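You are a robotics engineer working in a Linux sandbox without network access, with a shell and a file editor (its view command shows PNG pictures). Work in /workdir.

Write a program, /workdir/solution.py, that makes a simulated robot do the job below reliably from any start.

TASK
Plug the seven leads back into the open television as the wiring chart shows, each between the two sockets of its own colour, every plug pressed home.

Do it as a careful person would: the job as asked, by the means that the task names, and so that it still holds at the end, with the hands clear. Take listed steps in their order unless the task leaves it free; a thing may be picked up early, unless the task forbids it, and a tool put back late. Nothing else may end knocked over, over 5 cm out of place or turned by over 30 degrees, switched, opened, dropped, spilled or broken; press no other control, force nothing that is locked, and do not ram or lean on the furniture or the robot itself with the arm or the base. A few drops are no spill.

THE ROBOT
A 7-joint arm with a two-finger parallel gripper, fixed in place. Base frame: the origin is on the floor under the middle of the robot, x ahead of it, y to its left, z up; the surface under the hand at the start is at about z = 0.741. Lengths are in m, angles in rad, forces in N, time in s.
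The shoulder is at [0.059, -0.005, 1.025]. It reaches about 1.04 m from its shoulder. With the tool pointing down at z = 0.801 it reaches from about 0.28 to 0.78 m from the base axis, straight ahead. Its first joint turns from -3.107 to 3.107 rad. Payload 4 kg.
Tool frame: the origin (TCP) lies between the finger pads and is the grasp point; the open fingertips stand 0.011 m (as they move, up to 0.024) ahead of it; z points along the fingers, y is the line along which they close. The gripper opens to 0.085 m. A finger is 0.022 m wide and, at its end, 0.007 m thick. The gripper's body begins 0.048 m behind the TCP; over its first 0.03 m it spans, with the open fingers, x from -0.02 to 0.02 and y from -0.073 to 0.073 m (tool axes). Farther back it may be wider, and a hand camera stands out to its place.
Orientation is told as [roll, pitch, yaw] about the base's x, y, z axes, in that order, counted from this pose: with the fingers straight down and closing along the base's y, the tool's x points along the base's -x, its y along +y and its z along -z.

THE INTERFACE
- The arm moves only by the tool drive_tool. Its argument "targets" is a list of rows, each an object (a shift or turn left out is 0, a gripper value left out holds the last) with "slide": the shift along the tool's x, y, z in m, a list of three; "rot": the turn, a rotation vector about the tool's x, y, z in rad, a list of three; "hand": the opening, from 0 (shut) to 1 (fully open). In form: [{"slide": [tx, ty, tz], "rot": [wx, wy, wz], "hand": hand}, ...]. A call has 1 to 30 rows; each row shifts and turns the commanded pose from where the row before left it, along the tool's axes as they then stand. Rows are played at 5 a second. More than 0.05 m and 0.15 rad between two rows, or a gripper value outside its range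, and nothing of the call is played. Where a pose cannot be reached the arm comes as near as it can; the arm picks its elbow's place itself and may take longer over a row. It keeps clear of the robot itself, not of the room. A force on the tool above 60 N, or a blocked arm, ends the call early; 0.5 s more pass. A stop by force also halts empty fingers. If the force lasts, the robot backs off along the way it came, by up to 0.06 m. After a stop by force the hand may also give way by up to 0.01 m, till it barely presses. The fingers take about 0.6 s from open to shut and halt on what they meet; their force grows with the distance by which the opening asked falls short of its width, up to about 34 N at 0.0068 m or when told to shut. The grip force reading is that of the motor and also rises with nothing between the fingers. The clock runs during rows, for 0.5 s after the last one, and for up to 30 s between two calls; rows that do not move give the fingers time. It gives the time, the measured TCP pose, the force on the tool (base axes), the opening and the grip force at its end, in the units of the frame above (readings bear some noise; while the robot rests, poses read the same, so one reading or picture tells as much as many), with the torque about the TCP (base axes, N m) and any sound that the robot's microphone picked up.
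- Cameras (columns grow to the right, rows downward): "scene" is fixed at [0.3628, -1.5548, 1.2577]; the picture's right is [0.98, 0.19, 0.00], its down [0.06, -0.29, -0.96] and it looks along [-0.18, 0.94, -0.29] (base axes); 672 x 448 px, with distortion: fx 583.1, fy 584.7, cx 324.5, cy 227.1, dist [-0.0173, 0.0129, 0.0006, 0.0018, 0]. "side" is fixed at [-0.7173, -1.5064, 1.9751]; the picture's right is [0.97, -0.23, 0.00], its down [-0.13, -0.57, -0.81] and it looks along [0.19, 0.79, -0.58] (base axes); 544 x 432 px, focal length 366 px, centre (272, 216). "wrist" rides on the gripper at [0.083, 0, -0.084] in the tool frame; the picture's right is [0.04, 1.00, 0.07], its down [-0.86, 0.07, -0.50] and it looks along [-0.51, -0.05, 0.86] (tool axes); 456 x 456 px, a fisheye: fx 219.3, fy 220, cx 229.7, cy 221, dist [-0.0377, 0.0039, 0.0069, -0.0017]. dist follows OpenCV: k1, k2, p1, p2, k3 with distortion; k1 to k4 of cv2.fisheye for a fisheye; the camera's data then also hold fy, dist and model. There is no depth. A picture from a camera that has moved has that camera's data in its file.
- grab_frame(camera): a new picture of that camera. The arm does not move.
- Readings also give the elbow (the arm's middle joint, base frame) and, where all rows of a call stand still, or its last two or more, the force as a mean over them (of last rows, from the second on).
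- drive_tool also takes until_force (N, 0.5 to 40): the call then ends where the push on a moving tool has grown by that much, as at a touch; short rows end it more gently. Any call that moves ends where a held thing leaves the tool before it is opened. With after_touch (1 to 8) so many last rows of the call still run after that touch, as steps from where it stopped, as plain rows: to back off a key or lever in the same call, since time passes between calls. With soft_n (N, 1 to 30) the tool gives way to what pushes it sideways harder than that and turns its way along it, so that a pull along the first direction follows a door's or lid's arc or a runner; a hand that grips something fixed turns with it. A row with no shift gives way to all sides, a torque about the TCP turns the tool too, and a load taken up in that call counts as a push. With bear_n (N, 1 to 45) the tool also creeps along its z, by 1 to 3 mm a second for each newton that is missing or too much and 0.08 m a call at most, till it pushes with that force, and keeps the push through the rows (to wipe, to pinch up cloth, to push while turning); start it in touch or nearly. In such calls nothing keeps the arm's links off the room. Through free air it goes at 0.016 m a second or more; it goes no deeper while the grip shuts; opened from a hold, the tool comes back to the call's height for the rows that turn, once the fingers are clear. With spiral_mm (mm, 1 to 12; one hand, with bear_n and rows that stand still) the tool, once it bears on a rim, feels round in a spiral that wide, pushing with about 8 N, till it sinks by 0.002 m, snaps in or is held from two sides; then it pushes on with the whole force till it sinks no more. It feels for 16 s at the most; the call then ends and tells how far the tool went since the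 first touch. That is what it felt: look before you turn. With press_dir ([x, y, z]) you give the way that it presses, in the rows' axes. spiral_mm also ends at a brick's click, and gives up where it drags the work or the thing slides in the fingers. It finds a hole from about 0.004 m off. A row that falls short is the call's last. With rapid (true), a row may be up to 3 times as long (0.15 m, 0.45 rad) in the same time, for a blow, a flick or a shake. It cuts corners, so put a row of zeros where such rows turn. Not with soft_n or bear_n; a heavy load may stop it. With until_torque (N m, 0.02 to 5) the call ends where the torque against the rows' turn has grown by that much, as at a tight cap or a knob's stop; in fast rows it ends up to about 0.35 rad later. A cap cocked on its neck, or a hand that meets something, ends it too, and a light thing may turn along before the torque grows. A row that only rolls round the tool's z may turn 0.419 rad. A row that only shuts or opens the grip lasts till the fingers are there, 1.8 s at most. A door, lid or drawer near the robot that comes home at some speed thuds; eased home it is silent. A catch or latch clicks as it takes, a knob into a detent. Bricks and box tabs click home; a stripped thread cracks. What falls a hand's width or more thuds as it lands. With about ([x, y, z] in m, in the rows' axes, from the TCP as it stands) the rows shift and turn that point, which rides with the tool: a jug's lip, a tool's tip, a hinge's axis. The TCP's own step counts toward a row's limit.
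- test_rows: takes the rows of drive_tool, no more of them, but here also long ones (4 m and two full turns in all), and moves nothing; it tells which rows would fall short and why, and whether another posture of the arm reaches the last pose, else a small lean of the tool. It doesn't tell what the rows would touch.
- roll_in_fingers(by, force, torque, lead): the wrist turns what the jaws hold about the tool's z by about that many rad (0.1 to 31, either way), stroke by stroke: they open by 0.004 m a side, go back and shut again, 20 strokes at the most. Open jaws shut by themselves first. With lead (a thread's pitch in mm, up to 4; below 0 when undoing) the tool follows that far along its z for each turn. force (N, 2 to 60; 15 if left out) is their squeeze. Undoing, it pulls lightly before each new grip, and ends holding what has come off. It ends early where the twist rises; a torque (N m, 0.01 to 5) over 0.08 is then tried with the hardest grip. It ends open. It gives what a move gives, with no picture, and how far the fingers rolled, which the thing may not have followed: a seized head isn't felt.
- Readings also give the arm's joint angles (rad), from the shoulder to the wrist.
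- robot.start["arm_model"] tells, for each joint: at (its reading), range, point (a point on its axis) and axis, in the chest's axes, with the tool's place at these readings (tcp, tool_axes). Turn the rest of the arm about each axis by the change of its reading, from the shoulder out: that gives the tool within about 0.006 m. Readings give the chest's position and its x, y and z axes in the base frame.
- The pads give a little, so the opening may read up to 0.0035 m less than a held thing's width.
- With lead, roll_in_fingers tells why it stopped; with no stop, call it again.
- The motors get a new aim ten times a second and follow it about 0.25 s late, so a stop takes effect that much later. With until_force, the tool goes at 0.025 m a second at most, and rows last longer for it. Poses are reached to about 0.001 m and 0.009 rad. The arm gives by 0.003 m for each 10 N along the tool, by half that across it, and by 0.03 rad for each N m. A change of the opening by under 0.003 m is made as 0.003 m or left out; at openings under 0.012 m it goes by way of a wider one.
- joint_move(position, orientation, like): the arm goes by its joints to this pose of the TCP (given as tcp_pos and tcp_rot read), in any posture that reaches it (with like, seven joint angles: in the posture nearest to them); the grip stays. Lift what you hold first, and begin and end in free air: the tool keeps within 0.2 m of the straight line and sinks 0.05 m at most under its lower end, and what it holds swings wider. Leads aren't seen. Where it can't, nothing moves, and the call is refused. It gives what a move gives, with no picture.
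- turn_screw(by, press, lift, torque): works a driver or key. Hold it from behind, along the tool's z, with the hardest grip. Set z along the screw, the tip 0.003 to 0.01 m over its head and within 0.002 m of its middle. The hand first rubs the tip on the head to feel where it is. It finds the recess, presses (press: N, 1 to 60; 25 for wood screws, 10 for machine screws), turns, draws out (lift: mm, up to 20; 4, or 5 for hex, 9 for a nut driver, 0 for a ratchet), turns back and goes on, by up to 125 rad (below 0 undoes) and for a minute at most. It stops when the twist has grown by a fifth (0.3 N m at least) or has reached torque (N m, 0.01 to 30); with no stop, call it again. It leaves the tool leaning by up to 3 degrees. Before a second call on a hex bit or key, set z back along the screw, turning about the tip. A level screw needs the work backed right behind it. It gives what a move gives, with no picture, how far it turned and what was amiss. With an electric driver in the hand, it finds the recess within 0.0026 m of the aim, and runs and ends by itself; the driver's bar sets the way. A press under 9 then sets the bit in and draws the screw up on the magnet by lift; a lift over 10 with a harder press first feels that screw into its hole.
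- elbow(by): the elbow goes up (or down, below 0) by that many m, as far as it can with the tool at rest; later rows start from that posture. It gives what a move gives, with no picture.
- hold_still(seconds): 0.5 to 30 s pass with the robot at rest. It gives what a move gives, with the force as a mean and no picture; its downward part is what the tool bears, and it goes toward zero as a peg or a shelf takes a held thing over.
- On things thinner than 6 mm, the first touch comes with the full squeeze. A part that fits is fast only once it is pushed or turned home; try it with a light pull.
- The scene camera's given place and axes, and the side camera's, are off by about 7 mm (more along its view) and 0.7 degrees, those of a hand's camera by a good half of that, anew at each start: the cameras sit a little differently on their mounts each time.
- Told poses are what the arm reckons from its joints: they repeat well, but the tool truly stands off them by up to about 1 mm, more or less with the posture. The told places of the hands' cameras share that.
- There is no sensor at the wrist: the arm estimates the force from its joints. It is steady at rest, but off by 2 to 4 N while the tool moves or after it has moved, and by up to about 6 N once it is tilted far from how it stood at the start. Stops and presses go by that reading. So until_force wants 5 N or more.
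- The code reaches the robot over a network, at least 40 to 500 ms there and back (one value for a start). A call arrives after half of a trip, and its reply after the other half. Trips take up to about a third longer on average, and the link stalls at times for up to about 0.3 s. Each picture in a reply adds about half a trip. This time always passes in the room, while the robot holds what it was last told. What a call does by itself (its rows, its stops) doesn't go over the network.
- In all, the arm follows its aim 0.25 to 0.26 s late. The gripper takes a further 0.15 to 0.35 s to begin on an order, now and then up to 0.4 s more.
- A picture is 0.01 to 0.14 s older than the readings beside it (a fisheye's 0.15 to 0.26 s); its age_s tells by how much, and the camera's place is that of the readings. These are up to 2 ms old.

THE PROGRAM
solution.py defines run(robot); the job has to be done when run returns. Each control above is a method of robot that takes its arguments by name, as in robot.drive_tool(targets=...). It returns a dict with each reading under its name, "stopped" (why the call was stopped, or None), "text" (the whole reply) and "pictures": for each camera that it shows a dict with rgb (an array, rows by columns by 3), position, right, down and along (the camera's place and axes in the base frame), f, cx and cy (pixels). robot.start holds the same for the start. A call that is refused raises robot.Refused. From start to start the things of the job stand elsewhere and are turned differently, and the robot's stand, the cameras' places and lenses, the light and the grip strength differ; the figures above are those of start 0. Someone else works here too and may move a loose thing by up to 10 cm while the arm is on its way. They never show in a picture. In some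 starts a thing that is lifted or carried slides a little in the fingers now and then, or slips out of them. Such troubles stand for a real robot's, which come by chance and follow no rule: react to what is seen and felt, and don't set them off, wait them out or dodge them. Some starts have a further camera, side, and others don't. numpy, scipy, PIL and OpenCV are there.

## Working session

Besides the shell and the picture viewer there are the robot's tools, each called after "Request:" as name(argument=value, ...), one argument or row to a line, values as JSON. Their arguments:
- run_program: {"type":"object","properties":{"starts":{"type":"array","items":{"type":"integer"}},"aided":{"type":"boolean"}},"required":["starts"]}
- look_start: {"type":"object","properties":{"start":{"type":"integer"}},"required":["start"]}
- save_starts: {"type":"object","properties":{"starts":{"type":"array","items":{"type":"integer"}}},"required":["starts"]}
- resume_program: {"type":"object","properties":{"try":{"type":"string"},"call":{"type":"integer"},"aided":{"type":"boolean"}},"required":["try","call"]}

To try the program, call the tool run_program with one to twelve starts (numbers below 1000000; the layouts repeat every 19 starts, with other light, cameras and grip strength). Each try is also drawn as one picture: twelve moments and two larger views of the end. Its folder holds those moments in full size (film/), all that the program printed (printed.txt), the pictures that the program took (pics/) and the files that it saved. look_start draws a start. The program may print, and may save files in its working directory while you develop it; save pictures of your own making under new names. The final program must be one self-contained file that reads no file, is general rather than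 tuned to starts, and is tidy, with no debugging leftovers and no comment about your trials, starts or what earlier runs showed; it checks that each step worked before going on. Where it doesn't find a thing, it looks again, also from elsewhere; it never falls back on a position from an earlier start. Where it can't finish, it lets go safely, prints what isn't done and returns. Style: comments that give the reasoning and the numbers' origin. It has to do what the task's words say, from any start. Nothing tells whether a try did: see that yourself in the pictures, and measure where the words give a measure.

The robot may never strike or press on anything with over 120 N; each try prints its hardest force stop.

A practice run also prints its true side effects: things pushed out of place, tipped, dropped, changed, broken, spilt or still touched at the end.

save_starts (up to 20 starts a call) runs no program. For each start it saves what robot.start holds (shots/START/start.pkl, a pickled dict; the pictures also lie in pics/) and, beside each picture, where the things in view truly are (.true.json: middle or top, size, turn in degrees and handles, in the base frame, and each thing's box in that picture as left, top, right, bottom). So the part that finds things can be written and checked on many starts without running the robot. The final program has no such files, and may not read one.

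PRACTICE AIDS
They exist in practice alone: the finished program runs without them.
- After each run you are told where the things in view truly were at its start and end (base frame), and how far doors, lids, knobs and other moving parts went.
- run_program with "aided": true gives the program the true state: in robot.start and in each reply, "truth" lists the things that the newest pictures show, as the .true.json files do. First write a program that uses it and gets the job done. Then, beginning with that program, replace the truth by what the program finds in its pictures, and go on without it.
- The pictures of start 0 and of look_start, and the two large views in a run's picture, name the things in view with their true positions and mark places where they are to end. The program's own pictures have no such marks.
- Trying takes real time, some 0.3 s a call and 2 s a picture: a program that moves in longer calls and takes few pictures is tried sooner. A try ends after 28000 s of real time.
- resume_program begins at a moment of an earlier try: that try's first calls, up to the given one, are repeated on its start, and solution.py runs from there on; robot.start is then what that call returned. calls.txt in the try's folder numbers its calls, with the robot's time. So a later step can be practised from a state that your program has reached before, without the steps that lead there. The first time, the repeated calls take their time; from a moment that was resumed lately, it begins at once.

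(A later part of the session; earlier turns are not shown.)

```bash
cd /workdir && ls && wc -l src/*.py solution.py && cat src/p1_model.py src/p4_arm.py
```

```text
ba.py
base.py
build.py
core.py
d.py
dev.py
ed.py
lg.sh
mont.py
pics
rf.py
runs
shots
solution.py
src
src_v1
start0
t1.py
t10.py
t11.py
t12.py
t2.py
t3.py
t4.py
t5.py
t6.py
t7.py
t8.py
t9.py
v
   194 src/p1_model.py
   261 src/p2_scene.py
   439 src/p3_plugs.py
   195 src/p4_arm.py
   299 src/p5_plan.py
   489 src/p6_job.py
    51 src/wrap.py
    19 src/x1.py
  1932 solution.py
  3879 total
import collections
import functools
import itertools

import cv2
import numpy as np
from scipy.linalg import block_diag
from scipy.optimize import least_squares, linear_sum_assignment
from scipy.spatial.transform import Rotation

MM = 1e-3
UP = np.array([0.0, 0.0, 1.0])


# ---------------------------------------------------------------------------
# Poses
# ---------------------------------------------------------------------------

def unit(v):
    return v / (np.linalg.norm(v, axis=-1, keepdims=True) + 1e-12)


def turn(rotvec):
    return Rotation.from_rotvec(rotvec).as_matrix()


def rotvec(R):
    return Rotation.from_matrix(R).as_rotvec()


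def shortest_turn(a, b):
    """The turn that takes the unit vector a to b."""
    return turn(unit(np.cross(a, b)) * np.arccos(np.clip(np.dot(a, b), -1, 1)))


def heading(angle):
    return np.array([np.cos(angle), np.sin(angle), 0.0])


def azimuth(v):
    return np.arctan2(v[1], v[0])


def wrap(angle):
    return (angle + np.pi) % (2 * np.pi) - np.pi


class Pose:
    """A rigid frame: origin p, and its axes as the columns of R."""

    def __init__(self, p, R):
        self.p, self.R = np.array(p, float), np.array(R, float)

    def out(self, points):
        return np.asarray(points) @ self.R.T + self.p

    def into(self, points):
        return (np.asarray(points) - self.p) @ self.R

    def __mul__(self, other):
        return Pose(self.out(other.p), self.R @ other.R)

    def inverse(self):
        return Pose(-self.p @ self.R, self.R.T)

    def shifted(self, by):
        return Pose(self.p + by, self.R)

    def nudged(self, x):
        """Shifted by x[:3] and turned by x[3:], both in its own axes."""
        return self * Pose(x[:3], turn(x[3:6]))

    def gap(self, other):
        """Distance and angle to another pose."""
        return np.linalg.norm(self.p - other.p), np.linalg.norm(rotvec(self.R.T @ other.R))

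    def toward(self, other, share):
        return Pose(self.p + share * (other.p - self.p),
                    self.R @ turn(share * rotvec(self.R.T @ other.R)))


# The interface counts roll, pitch and yaw from this tool orientation.
TOOL_AT_ZERO = np.diag([-1.0, 1.0, -1.0])


def tool_axes(rpy):
    return Rotation.from_euler('xyz', rpy).as_matrix() @ TOOL_AT_ZERO


def tool_rpy(R):
    return Rotation.from_matrix(R @ TOOL_AT_ZERO).as_euler('xyz')


# ---------------------------------------------------------------------------
# Shapes of the things, triangulated from wrist pictures. Where they stand is
# found anew in every run.
# ---------------------------------------------------------------------------

# Television frame: origin in the middle, level with the socket tops, x toward the chart,
# y to the left. Every socket's slot runs along y.
BENCH_Z = -40.5 * MM
SOCKETS = MM * np.array([
    (-75, -193, 0), (30, -155, 0), (-98, -45, 0), (-25, -105, 0), (-98, 35, 0), (-25, -48, 0),
    (30, 62, 0), (30, -48, 0), (112, -10, 0), (58, -100, 0), (112, 85, 0), (50, 152, 0),
    (-98, 192, 0), (-12, 152, 0)])
SOCKET_HALF = MM * np.array([10.5, 12.0])

# Rough colours: they only name the sockets, whose true shades then tell the leads apart.
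COLOURS = {
    'white': (200, 200, 200), 'yellow': (200, 170, 40), 'green': (35, 110, 50),
    'red': (165, 35, 35), 'blue': (30, 65, 150), 'pink': (205, 130, 165), 'brown': (95, 60, 35)}

# The television's other parts as boxes: x from, x to, y from, y to, top (mm), rough colour.
DARK, STEEL, BOARD, ORANGE = (45, 45, 50), (170, 175, 185), (45, 105, 60), (175, 110, 55)
TV_PARTS = [
    (-135, 135, -218, 218, -15, DARK), (-127, 127, -211, 211, -15, STEEL),      # case, back plate
    (-47, 82, -175, -26, -11, BOARD), (-43, 77, 40, 175, -11, ORANGE),          # main, power board
    (97, 127, -139, 60, -11, BOARD), (-120, -50, -209, -179, -11, BOARD),       # panel, key board
    (-117, -78, -154, -72, -2, DARK), (-117, -78, 64, 146, -2, DARK),           # speakers
    (-39, -20, -165, -140, -2, STEEL), (1, 25, -115, -88, -3, DARK),            # tuner, heat sink
    (-34, -11, 97, 119, 2, DARK), (9, 34, 93, 121, 3, DARK),                    # coil, transformer
    (54, 68, 93, 120, 2, STEEL), (-28, -18, 48, 73, 1, STEEL),                  # sink, capacitors
    (63, 73, -143, -133, 1, STEEL), (63, 73, -55, -45, 1, STEEL)]               # capacitors

# The chart leans back at 60 degrees and shows the television at 0.905 of its size, the
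# drawing's middle 0.139 m up the slope. Chart frame: x up the slope from the lower edge.
CHART_SLOPE = np.radians(60)
CHART_HEIGHT, CHART_HALF_WIDTH = 0.31, 0.22
CHART_SCALE, CHART_MIDDLE = 0.905, 0.139

# Plug frame: origin in the middle of the body, x toward the metal tip, y across its width,
# z across its thickness. The tip is 8 or 12 mm wide; a black boot leads into the cord.
BODY_HALF = MM * np.array([10.0, 9.0, 6.0])
TIP_LENGTH, BOOT_LENGTH = 8 * MM, 4 * MM
CORD_LENGTH, CORD_RADIUS = 0.22, 2 * MM


def fingertip(opening):
    """How far the fingertips stand ahead of the TCP: they swing on 57 mm links."""
    return -0.032 + np.sqrt(0.0571 ** 2 - (opening / 2 - 0.0049) ** 2)


def hand_boxes(opening):
    """The hand as boxes (low corner, high corner) in the tool frame, the two pads first."""
    g, tip = opening / 2, fingertip(opening)
    finger = [((-0.011, g, tip - 0.038), (0.011, g + 0.0075, tip)),                  # pad
              ((-0.0135, g + 0.002, tip - 0.05), (0.0135, g + 0.018, tip - 0.02)),   # its carrier
              ((-0.0195, g, tip - 0.068), (0.0195, g + 0.033, tip - 0.039)),         # finger joints
              ((-0.0195, 0.006, -0.09), (0.0195, max(0.063, g + 0.033), tip - 0.066))]  # links
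    boxes = []
    for low, high in finger:
        boxes += [(low, high), ((low[0], -high[1], low[2]), (high[0], -low[1], high[2]))]
    return np.array(boxes + [
        ((-0.03, -0.04, -0.08), (0.03, 0.04, -0.063)),           # palm
        ((-0.04, -0.043, -0.16), (0.04, 0.043, -0.08)),          # body
        ((-0.056, -0.02, -0.113), (-0.03, 0.02, -0.08)),         # box on the back
        ((0.03, -0.02, -0.116), (0.1, 0.02, -0.08)),             # camera and bracket
        ((0.03, -0.045, -0.16), (0.084, 0.045, -0.131))])        # module on the wrist


def box_surface(low, high, step):
    """Points at most a step apart all over a box."""
    ticks = [np.linspace(a, b, int(np.ceil((b - a) / step)) + 1) for a, b in zip(low, high)]
    points = np.stack(np.meshgrid(*ticks, indexing='ij'), -1).reshape(-1, 3)
    return points[(np.isclose(points, low) | np.isclose(points, high)).any(1)]


def plane_grid(half_x, half_y, step):
    """Points of the plane z = 0, rows along x and columns along y, centred on the origin."""
    nx, ny = int(round(half_x / step)), int(round(half_y / step))
    x, y = np.mgrid[-nx:nx + 1, -ny:ny + 1] * step
    return np.stack([x, y, 0 * x], -1)


def tv_boxes():
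    """All of the television as boxes (low corner, high corner) in its own frame."""
    boxes = [((x0 * MM, y0 * MM, BENCH_Z), (x1 * MM, y1 * MM, top * MM))
             for x0, x1, y0, y1, top, _ in TV_PARTS]
    boxes += [((*(s[:2] - SOCKET_HALF), BENCH_Z), (*(s[:2] + SOCKET_HALF), 0)) for s in SOCKETS]
    return np.array(boxes)


TV_BOXES = tv_boxes()


def ground_height(points):
    """Height of the bench or the television under points, all in the television's frame."""
    height = np.full(np.shape(points)[:-1], BENCH_Z)
    for low, high in TV_BOXES:
        over = ((points[..., :2] >= low[:2]) & (points[..., :2] <= high[:2])).all(-1)
        height = np.where(over, np.maximum(height, high[2]), height)
    return height


# ---------------------------------------------------------------------------
# The arm
# ---------------------------------------------------------------------------

# Every joint mid-range: the hand points down from well above the bench, its camera ahead.
NEUTRAL = [0.0, 0.1, 0.0, 1.6, 0.0, 1.3, 0.0]


class Setback(Exception):
    """A step did not work out."""


def in_steps(path, shift, angle):
    """The poses after the first along a path, at most a shift and an angle apart."""
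    steps = []
    for a, b in zip(path, path[1:]):
        distance, turned = a.gap(b)
        n = int(np.ceil(max(distance / shift, turned / angle, 1e-6)))
        steps += [a.toward(b, (i + 1) / n) for i in range(n)]
    return steps


def as_rows(poses):
    steps = [a.inverse() * b for a, b in zip(poses, poses[1:])]
    return [{'slide': step.p.tolist(), 'rot': rotvec(step.R).tolist()} for step in steps]


class Kinematics:
    """The told arm model, worked for many postures at once."""

    def __init__(self, start):
        model = start['arm_model']
        chest = Pose(start['chest position'], np.array(start['chest axes']).T)
        self.at = np.array(model['at'])
        self.low, self.high = np.array(model['range']).T
        self.points = chest.out(model['point'])
        self.axes = unit(np.array(model['axis']) @ chest.R.T)
        self.tool = Pose(start['tcp_pos'], tool_axes(start['tcp_rot']))
        self.skew = np.cross(np.eye(3), self.axes[:, None])

    def forward(self, q):
        """Tool place and axes, and a point on each joint's axis with its direction."""
        angle = (q - self.at)[..., None, None]
        spins = np.eye(3) + np.sin(angle) * self.skew + (1 - np.cos(angle)) * (self.skew @ self.skew)
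        R, point = np.tile(np.eye(3), (len(q), 1, 1)), np.tile(self.points[0], (len(q), 1))
        points, axes = [], []
        for j, link in enumerate(np.diff(np.vstack([self.points, self.tool.p]), axis=0)):
            points.append(point)
            axes.append(R @ self.axes[j])
            R = R @ spins[:, j]
            point = point + R @ link
        return point, R @ self.tool.R, np.stack(points, 1), np.stack(axes, 1)

    def step(self, q, pose):
        """One least-motion step toward a pose; also how far off it was before (m)."""
        p, R, points, axes = self.forward(q)
        lever = 0.3         # the hand's length, to weigh turns against shifts
        error = np.hstack([pose.p - p, lever * rotvec(pose.R @ R.transpose(0, 2, 1))])
        J = np.concatenate([np.cross(axes, p[:, None] - points), lever * axes], -1)
        dq = (J @ np.linalg.solve(J.transpose(0, 2, 1) @ J + 1e-5 * np.eye(6), error[..., None]))
        dq = dq[..., 0] / np.maximum(np.abs(dq).max(1) / 0.5, 1)
        return q + dq, np.linalg.norm(error, axis=1)

    def postures(self, pose):
        """A spread of postures that reach a pose."""
        q = np.random.default_rng(0).uniform(self.low, self.high, (60, 7)) * 0.8
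        q[:, 0], q[:, 1] = azimuth(pose.p) + 0.5 * q[:, 0], 0.6 * np.abs(q[:, 1])
        for _ in range(25):
            q, off = self.step(q, pose)
            q = np.clip(q, self.low + 0.05, self.high - 0.05)
        return q[off < MM]

    def margins(self, q, path, room):
        """For each starting posture, the least room (rad) that is left along a path.

        The arm follows rows by least joint motion, so where it ends up can be foreseen, except
        close to a straight wrist. Below 0 the path fails. 1 cm off an obstacle counts 0.1 rad.
        """
        margin = np.full(len(q), 0.5)
        for pose in in_steps(path, 0.03, 0.1):
            if not (margin > 0).any():
                break
            before, (q, _) = q, self.step(q, pose)
            points = self.forward(q)[2]
            margin = np.min([margin, (q - self.low).min(1), (self.high - q).min(1),
                             0.5 - np.abs(q - before).max(1), 0.1 + 0.5 * np.abs(q[:, 5]),
                             q[:, 3] - 0.25, 10 * room.arm_clearance(points, pose)], 0)
        return margin


class Arm:
    """Moves the robot and keeps its last readings."""

    def __init__(self, robot):
        self.robot, self.state = robot, robot.start
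        self.kinematics = Kinematics(robot.start)
        self.mount = np.zeros(6)    # how far the wrist camera sits off its told place
        self.snapped = False        # whether a plug has been heard to snap in

    @property
    def pose(self):
        return Pose(self.state['tcp_pos'], tool_axes(self.state['tcp_rot']))

    @property
    def joints(self):
        return np.array(self.state['joint angles'])

    @property
    def opening(self):
        return self.state['grip_width']

    @property
    def force(self):
        return np.array(self.state['ft_force'])

    def drive(self, rows, **options):
        """Plays rows; False if something stopped them."""
        self.state = self.robot.drive_tool(targets=rows, **options)
        self.snapped |= 'snap' in str(self.state.get('heard'))
        return not self.state['stopped']

    def follow(self, path, pace=1.0, guard=None):
        """Goes through poses in straight lines; False if stopped, as by 'guard' newtons more."""
        steps = in_steps([self.pose] + path, 0.045 * pace, 0.14 * pace)
        rows = as_rows([self.pose] + steps)
        options = {'until_force': guard} if guard else {}
        if not all(self.drive(rows[i:i + 30], **options) for i in range(0, len(rows), 30)):
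            return False
        # A row out of reach falls short without a word.
        distance, angle = self.pose.gap(path[-1])
        return distance < 0.015 and angle < 0.06

    def grip(self, opening):
        self.drive([{'hand': min(opening / 0.085, 1.0)}, {}])

    def look(self):
        # A fisheye picture is up to 0.26 s old, so the hand has to stand that long first.
        self.drive([{}])
        picture = self.robot.grab_frame(camera='wrist')['pictures']['wrist']
        return View(picture, self.pose, self.opening, self.mount)

    def margin_from_here(self, path, room):
        return self.kinematics.margins(self.joints[None], [self.pose] + path, room)[0]

    def postures_for(self, path, room):
        """(margin, posture) for starting a path from above: roomy and near ones first."""
        above = room.above(path[0])
        q = self.kinematics.postures(above)
        if not len(q):
            return []
        margins = self.kinematics.margins(q, [above] + path, room)
        merit = np.minimum(margins, 0.35) * (1 - 0.08 * np.abs(q - self.joints).max(1))
        return [(margins[k], q[k]) for k in np.argsort(-merit) if margins[k] > 0]

    def change_posture(self, posture, room):
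        """Goes by the joints to a posture, unless the hand would swing into the chart."""
        p, R = self.kinematics.forward(np.linspace(self.joints, posture, 12))[:2]
        if not room.passable(list(map(Pose, p, R))):
            return False
        try:
            self.state = self.robot.joint_move(
                position=p[-1].tolist(), orientation=tool_rpy(R[-1]).tolist(), like=list(posture))
        except self.robot.Refused:
            DBG('   refused', posture)
            return False
        return True

    def get_ready(self, path, room):
        """Takes the empty hand to a path's start, in a posture that can follow all of it."""
        def direct():
            way = room.way(self.pose, path[0])
            clear = room.passable([self.pose] + way)
            return self.margin_from_here(way + path, room) if clear else -1, way

        margin, way = direct()
        if margin < 0.15:
            better = [q for m, q in self.postures_for(path, room) if m > margin + 0.05]
            DBG('   posture', margin, len(better))
            if better:
                self.rise(room)
                if not any(self.change_posture(q, room) for q in better[:6]):
                    self.change_posture(NEUTRAL, room)
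                    self.change_posture(better[0], room)
                margin, way = direct()
        return margin > 0 and self.follow(way)

    def rise(self, room):
        """Goes up to travelling height, or as far as the joints allow."""
        for share, top in itertools.product((1, 0.6, 0.3), (room.above, room.raised)):
            up = self.pose.toward(top(self.pose), share)
            if self.margin_from_here([up], room) > 0 and room.passable([self.pose, up]):
                return self.follow([up])
        return False
```

```bash
cd /workdir && cat src/p5_plan.py
```

```text
# ---------------------------------------------------------------------------
# Planning
# ---------------------------------------------------------------------------

# Heights over the sockets. A finished lead arches this high (a 0.22 m cord across 0.1 m); the
# empty hand travels over the arches; a carried lead's free plug clears the seated plugs.
ARCH_HEIGHT, TRAVEL_HEIGHT, CARRY_HEIGHT = 0.11, 0.17, 0.25
# With one plug seated and the cord stretched out, the other lies this far from the socket.
DRAPE_REACH = 0.2
# A plug is brought to a stand this far over the place where it is to go.
HOVER = 0.03


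def upright(R):
    return shortest_turn(R[:, 2], -UP) @ R


def eased(pose):
    """The hand turned as suits the wrist up high: pointing down, and outward when far out."""
    tilt = np.clip(2.5 * (np.hypot(*pose.p[:2]) - 0.55), 0, 0.7)
    z = np.sin(tilt) * heading(azimuth(pose.p)) - np.cos(tilt) * UP
    return Pose(pose.p, shortest_turn(-UP, z) @ upright(pose.R))


class Room:
    """What the hand and arm have to keep off: bench, television, chart, plugs and cords."""

    CELL, HALF = 2 * MM, np.array([0.5, 0.8])

    def __init__(self, tv, chart):
        self.tv, self.chart = tv, chart
        self.bare = np.float32(ground_height(plane_grid(*self.HALF, self.CELL)))
        self.hull = np.vstack([box_surface(*box, 0.03) for box in hand_boxes(0.04)])
        self.furnish([], [], [])

    def furnish(self, seated, loose, finished):
        """Sets the sockets that hold plugs, the loose plugs, and the socket pairs now joined."""
        heights = self.bare.copy()
        plugs = [self.tv.inverse() * plug for plug in loose]
        # A seated plug stands 20 mm high; its boot and the stiff end of the cord add 10.
        plugs += [Pose(SOCKETS[k] + 0.02 * UP, turn((0, np.pi / 2, 0))) for k in seated]
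        for plug in plugs:
            corners = plug.out(CORNERS * BODY_HALF)
            outline = cv2.convexHull(np.round(self._cells(corners)).astype(np.int32))
            cv2.fillConvexPoly(heights, outline, float(corners[:, 2].max()))
        self.heights = cv2.dilate(np.maximum(heights, self.bare), np.ones((3, 3)))
        share = np.linspace(0, np.pi, 13)[:, None]
        self.arches = np.vstack([np.zeros((0, 3))] + [
            self.tv.out(SOCKETS[a] + (SOCKETS[b] - SOCKETS[a]) * (1 - np.cos(share)) / 2
                        + UP * (0.03 + (ARCH_HEIGHT - 0.03) * np.sin(share))) for a, b in finished])

    def _cells(self, local):
        return ((local[..., :2] + self.HALF) / self.CELL)[..., ::-1]

    def air_under(self, points):
        local = self.tv.into(points)
        j, i = np.moveaxis(np.round(self._cells(local)).astype(int), -1, 0)
        return local[..., 2] - self.heights[np.clip(i, 0, self.heights.shape[0] - 1),
                                            np.clip(j, 0, self.heights.shape[1] - 1)]

    def off_chart(self, points):
        """Distance to the wedge that the chart and its stand make, or to the wall behind it."""
        local = self.chart.into(points)
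        behind = (points - self.chart.p) @ unit(self.chart.R[:, 0] * (1, 1, 0)) - 0.2
        wedge = np.max([local[..., 2], np.abs(local[..., 1]) - CHART_HALF_WIDTH,
                        local[..., 0] - CHART_HEIGHT, behind], 0)
        return np.minimum(wedge, 0.42 - self.tv.into(points)[..., 0])

    def arm_clearance(self, joints, tool):
        """For each posture, how far the links from elbow to hand (5 cm radius) keep off things."""
        elbow, wrist, flange = joints[:, 3], joints[:, 5], tool.out((0, 0, -0.2))
        points = np.stack([elbow + s * (wrist - elbow) for s in (0, 0.25, 0.5, 0.75, 1)]
                          + [(wrist + flange) / 2], 1)
        return np.minimum(self.air_under(points), self.off_chart(points)).min(1) - 0.06

    def hand_clearance(self, tool, opening):
        """How far the pads, and the rest of the hand, keep off things."""
        pads, rest = (tool.out(points) for points in hand_points(round(opening, 3)))
        return (self.air_under(pads).min(),
                min(self.air_under(rest).min(), self.off_chart(tool.out(self.hull)).min() - 0.008))

    def passable(self, path):
        """Whether the hand stays off the chart all along a path."""
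        points = np.array([pose.out(self.hull) for pose in in_steps(path, 0.03, 0.2)])
        return self.off_chart(points).min() > 0.01

    def brushing(self, path):
        """The share of an arch by which the hand presses into finished leads along a path."""
        boxes = hand_boxes(0.03) + np.array([-0.008, 0.008])[:, None]
        touched = np.zeros(len(self.arches), bool)
        for pose in in_steps(path, 0.02, 0.2):
            local = pose.into(self.arches)[:, None]
            touched |= ((local > boxes[:, 0]) & (local < boxes[:, 1])).all(-1).any(-1)
        return touched.sum() / 13

    def off_arches(self, a, b):
        """Seen from above, how far the line from a to b passes from the finished leads."""
        line = a + np.linspace(0, 1, 30)[:, None, None] * (b - a)
        return np.linalg.norm((line - self.arches)[..., :2], axis=-1).min(initial=1.0)

    def raised(self, pose):
        lowest = self.tv.into(pose.out(self.hull))[:, 2].min()
        return pose.shifted(max(TRAVEL_HEIGHT - lowest, 0) * UP)

    def above(self, pose):
        """The pose at travelling height from which the hand comes down to this one."""
        top = self.raised(eased(pose))
        for _ in range(10):
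            if self.off_chart(top.out(self.hull)).min() < 0.03:
                top = top.shifted(-0.02 * self.tv.R[:, 0])
        return top

    def way(self, a, b):
        """From a to b: straight where that is well clear of everything, else over the top."""
        points = np.array([pose.out(self.hull) for pose in in_steps([a, b], 0.03, 0.2)])
        distance, angle = a.gap(b)
        if distance < 0.25 and angle < 0.8 and self.air_under(points).min() > 0.02 \
                and not self.brushing([a, b]):
            return [b]
        return [self.above(a), self.above(b), b]


@functools.lru_cache(maxsize=None)
def hand_points(opening):
    boxes = hand_boxes(opening)
    return (np.vstack([box_surface(*box, 0.004) for box in boxes[:2]]),
            np.vstack([box_surface(*box, 0.01) for box in boxes[2:]]))


# The hand's pose for taking a plug, the plug's in the tool frame, the width that the pads close
# on and how far they open for it.
Grasp = collections.namedtuple('Grasp', 'cost plug tool held width opening')


def squared_up(held, closing):
    """A plug's pose in the tool frame once the pads have centred it and turned it flat."""
    across = held.R[:, closing] * np.sign(held.R[1, closing])
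    return Pose(held.p * (1, 0, 1), shortest_turn(across, (0, 1, 0)) @ held.R)


def opening_for(tool, width, room):
    """The wider of two openings with which the hand fits round a thing, or None."""
    if room.hand_clearance(tool, width)[0] > 0.5 * MM:
        for opening in (width + 0.016, width + 0.008):
            pads, rest = room.hand_clearance(tool, opening)
            if pads > 0.5 * MM and rest > 0.005:
                return opening
    return None


def grasps(plug, room):
    """Ways to take a plug from behind, by either pair of its faces, fit for plugging it in.

    The hand slants against the plug's axis: enough to keep its back off the ground now, and as
    little as may be, since it leans by as much over the socket. Up to 48 degrees the camera has
    room under it there; for a steeper slant the camera has to be on the side of the cord.
    """
    along = plug.R[:, 0]
    level = unit(UP - along[2] * along)
    for closing, side, (camera, slants) in itertools.product(
            (1, 2), (1, -1), ((1, range(18, 49, 3)), (-1, range(45, 67, 3)))):
        face, width = side * plug.R[:, 3 - closing], 2 * BODY_HALF[closing]
        roll = np.arctan2(np.cross(face, level) @ along, face @ level)
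        if abs(roll) > np.radians(65) and along[2] > -0.8:
            continue
        # The closing pads turn a plug flat from 15 degrees off, so the hand need not roll fully.
        # The lower they reach past the plug's axis, the less it can pivot between them.
        skews = set(np.clip(roll, -limit, limit) for limit in (0, 0.13, 0.26, 0.39))
        options = [((slant / 0.52) ** 2 + (skew / 0.22) ** 2 + (rise / 6 + np.sin(slant) / 2) ** 2,
                    slant, skew, rise * MM)
                   for slant, skew, rise in itertools.product(np.radians(slants), skews, range(-2, 9))
                   if rise < 11 * np.cos(slant) - 1.5]
        for cost, slant, skew, rise in sorted(options):
            up = turn(skew * along) @ face
            z = np.cos(slant) * along - np.sin(slant) * up
            x = camera * (np.sin(slant) * along + np.cos(slant) * up)
            # The leading corner of a pad (11 mm from its middle) stays 2 mm short of the
            # body's front, which comes to rest on the socket.
            end = plug.p + (BODY_HALF[0] - 0.002 - 0.011 * np.sin(slant)) * along + rise * up
            tool = Pose(end - fingertip(width) * z, np.array([x, np.cross(z, x), z]).T)
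            opening = opening_for(tool, width, room)
            if opening:
                held = squared_up(tool.inverse() * plug, closing)
                yield Grasp(cost + 1.0 * (opening < width + 0.01), plug, tool, held, width, opening)
                break


def hauls(plug, room):
    """Ways to take a plug, or the cord behind it, from above, only to lay it somewhere better."""
    ahead = azimuth(plug.R[:, 0])
    across = np.abs(heading(ahead + np.pi / 2) @ plug.R) @ BODY_HALF * 2
    for (back, width), yaw in itertools.product(((0, across), (0.028, 2 * CORD_RADIUS)), (0, np.pi)):
        hand = eased(Pose(plug.out((-back, 0, 0)), tool_axes((0, 0, ahead + yaw))))
        for dip in (5, 3, 1, -1):
            tool = hand.shifted(-dip * MM * UP - fingertip(width) * hand.R[:, 2])
            opening = opening_for(tool, width, room)
            if opening:
                yield Grasp(50 * back - 0.3 * dip, plug, tool, tool.inverse() * plug, width, opening)
                break


def seat(tv, socket, flip):
    """A plug's pose when it is home; it fits either way round."""
    R = turn(flip * np.pi * UP) @ turn((0, np.pi / 2, 0))
    return tv * Pose(SOCKETS[socket] + BODY_HALF[0] * UP, R)


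def both_ways(angle):
    """A turn the short way round and the long."""
    short = wrap(angle)
    return short, short - np.copysign(2 * np.pi, short)


def drapes(first, second, room):
    """(cost, pose): where a lead seated in the first socket can have its free plug lie, best first.

    A plug laid out along its slot's direction lies square on its side, as the cord is then
    not twisted. It needs even ground, and the second socket should lie on that side too.
    """
    tv, found = room.tv, []
    patch = plane_grid(0.03, 0.03, 0.005).reshape(-1, 3) + (DRAPE_REACH, 0, 0)
    for side, veer in itertools.product((1, -1), np.radians(range(-30, 31, 6))):
        way = Pose(SOCKETS[first], turn((side * np.pi / 2 + veer) * UP))
        local = way.out(patch)
        air = room.air_under(tv.out(local))
        height = BODY_HALF[1] - np.median(air[patch[:, 0] >= DRAPE_REACH])
        lying = tv * way * Pose((DRAPE_REACH, 0, height), turn((np.pi / 2, 0, 0)))
        swing = abs(wrap(azimuth(SOCKETS[second] - SOCKETS[first]) - azimuth(way.R[:, 0])))
        cost = (veer / 0.2) ** 2 + 0.5 * swing + 3.0 * (air.max() < 0.03)
        cost += 6 * np.mean(air < air.max() - 0.005) + 1.0 * (np.ptp(air) > 0.005)
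        # The bench may end 2 cm in front of the television.
        cost += 150 * max(-0.125 - local[:, 0].min(), 0)
        cost += 100 * max(0.05 - room.off_chart(tv.out(local)).min(), 0)
        cost += 100 * max(0.04 - room.off_arches(tv.out(SOCKETS[first]), lying.p), 0)
        found.append((cost, lying))
    return sorted(found, key=lambda drape: drape[0])


def berths(near, room):
    """(cost, pose): where a free lead's plug can be laid beside the television, best first."""
    tv, found = room.tv, []
    strip = plane_grid(0.15, 0.03, 0.005) - (0.12, 0, 0)
    for x, y, side in itertools.product((0.16, 0.2), (0.3, 0.33, 0.36, 0.39), (1, -1)):
        lying = tv * Pose((x, side * y, BENCH_Z + BODY_HALF[2]), np.eye(3))
        cost = 5 * np.linalg.norm(lying.p - near) + 2.0 * (room.air_under(lying.out(strip)).min() < 0)
        found.append((cost + 100 * max(0.06 - room.off_chart(lying.p), 0), lying))
    return sorted(found, key=lambda berth: berth[0])


def holding(held, place, R):
    """The hand's pose that has the held plug at a place."""
    return Pose(place - R @ held.p, R)


def free_route(start, held, home, room, trail, landing, yaw):
    """The hand's way with a lead whose other plug lies at 'trail' and is to land at 'landing'.

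    Returns three stretches: lifting the lead, swinging it over and laying it down.
    """
    def aloft(place, height, share):
        place = place + (height - room.tv.into(place)[2]) * UP
        return holding(held, place, eased(Pose(place, turn(share * yaw * UP) @ start.R)).R)

    # Rising toward the lead's other end peels it off the bench instead of dragging it about.
    plug = (start * held).p
    top = plug + 0.45 * (trail - plug)
    lift = [start.shifted(0.02 * UP), aloft(top, CARRY_HEIGHT, 0)]
    # The stiff cord loops out behind a plug: its far tip hangs 0.06 m back and 0.2 m down.
    end = home * held.inverse()
    touch = landing + 0.06 * unit((upright(end.R) @ held.R[:, 0]) * (1, 1, 0)) + 0.2 * UP
    swing = [aloft(top + s * (touch - top), CARRY_HEIGHT, s) for s in (0.25, 0.5, 0.75, 1)]
    swing.append(aloft(touch, room.tv.into(touch)[2], 1))
    # Coming down early leaves the free plug where it landed; the level end draws the cord straight.
    over = home.p + HOVER * UP
    low = over + 0.3 * (landing - over) * (1, 1, 0) + 0.03 * UP
    lay = [holding(held, low, swing[-1].toward(end, 0.7).R), holding(held, over, end.R)]
    return lift, swing, lay


def tethered_route(start, held, home, anchor, orbit, yaw):
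    """The hand's way with a plug on its cord round the seated one, in the same three stretches.

    On the way the plug comes within 0.12 m of it, so that the cord arches clear of the boards.
    """
    end = home * held.inverse()
    plug, over = (start * held).p - anchor, home.p + HOVER * UP - anchor
    radii = (np.hypot(*plug[:2]), 0.12, 0.11 - 0.015 * abs(orbit), np.hypot(*over[:2]))
    unturned = Pose(start.p, turn(-yaw * UP) @ end.R)
    route = []
    for s in np.linspace(0.125, 1, 8):
        radius = np.interp(s, (0, 0.3, 0.6, 1), radii)
        height = np.interp(s, (0, 0.25, 0.875, 1), (plug[2] + 0.025, 0.075, 0.075, over[2]))
        progress = np.interp(s, (0.15, 0.875), (0, 1))
        R = turn(progress * yaw * UP) @ start.toward(unturned, s).R
        place = anchor + radius * heading(azimuth(plug) + progress * orbit) + height * UP
        route.append(holding(held, place, R))
    return [start.shifted(0.02 * UP)], [], route
```

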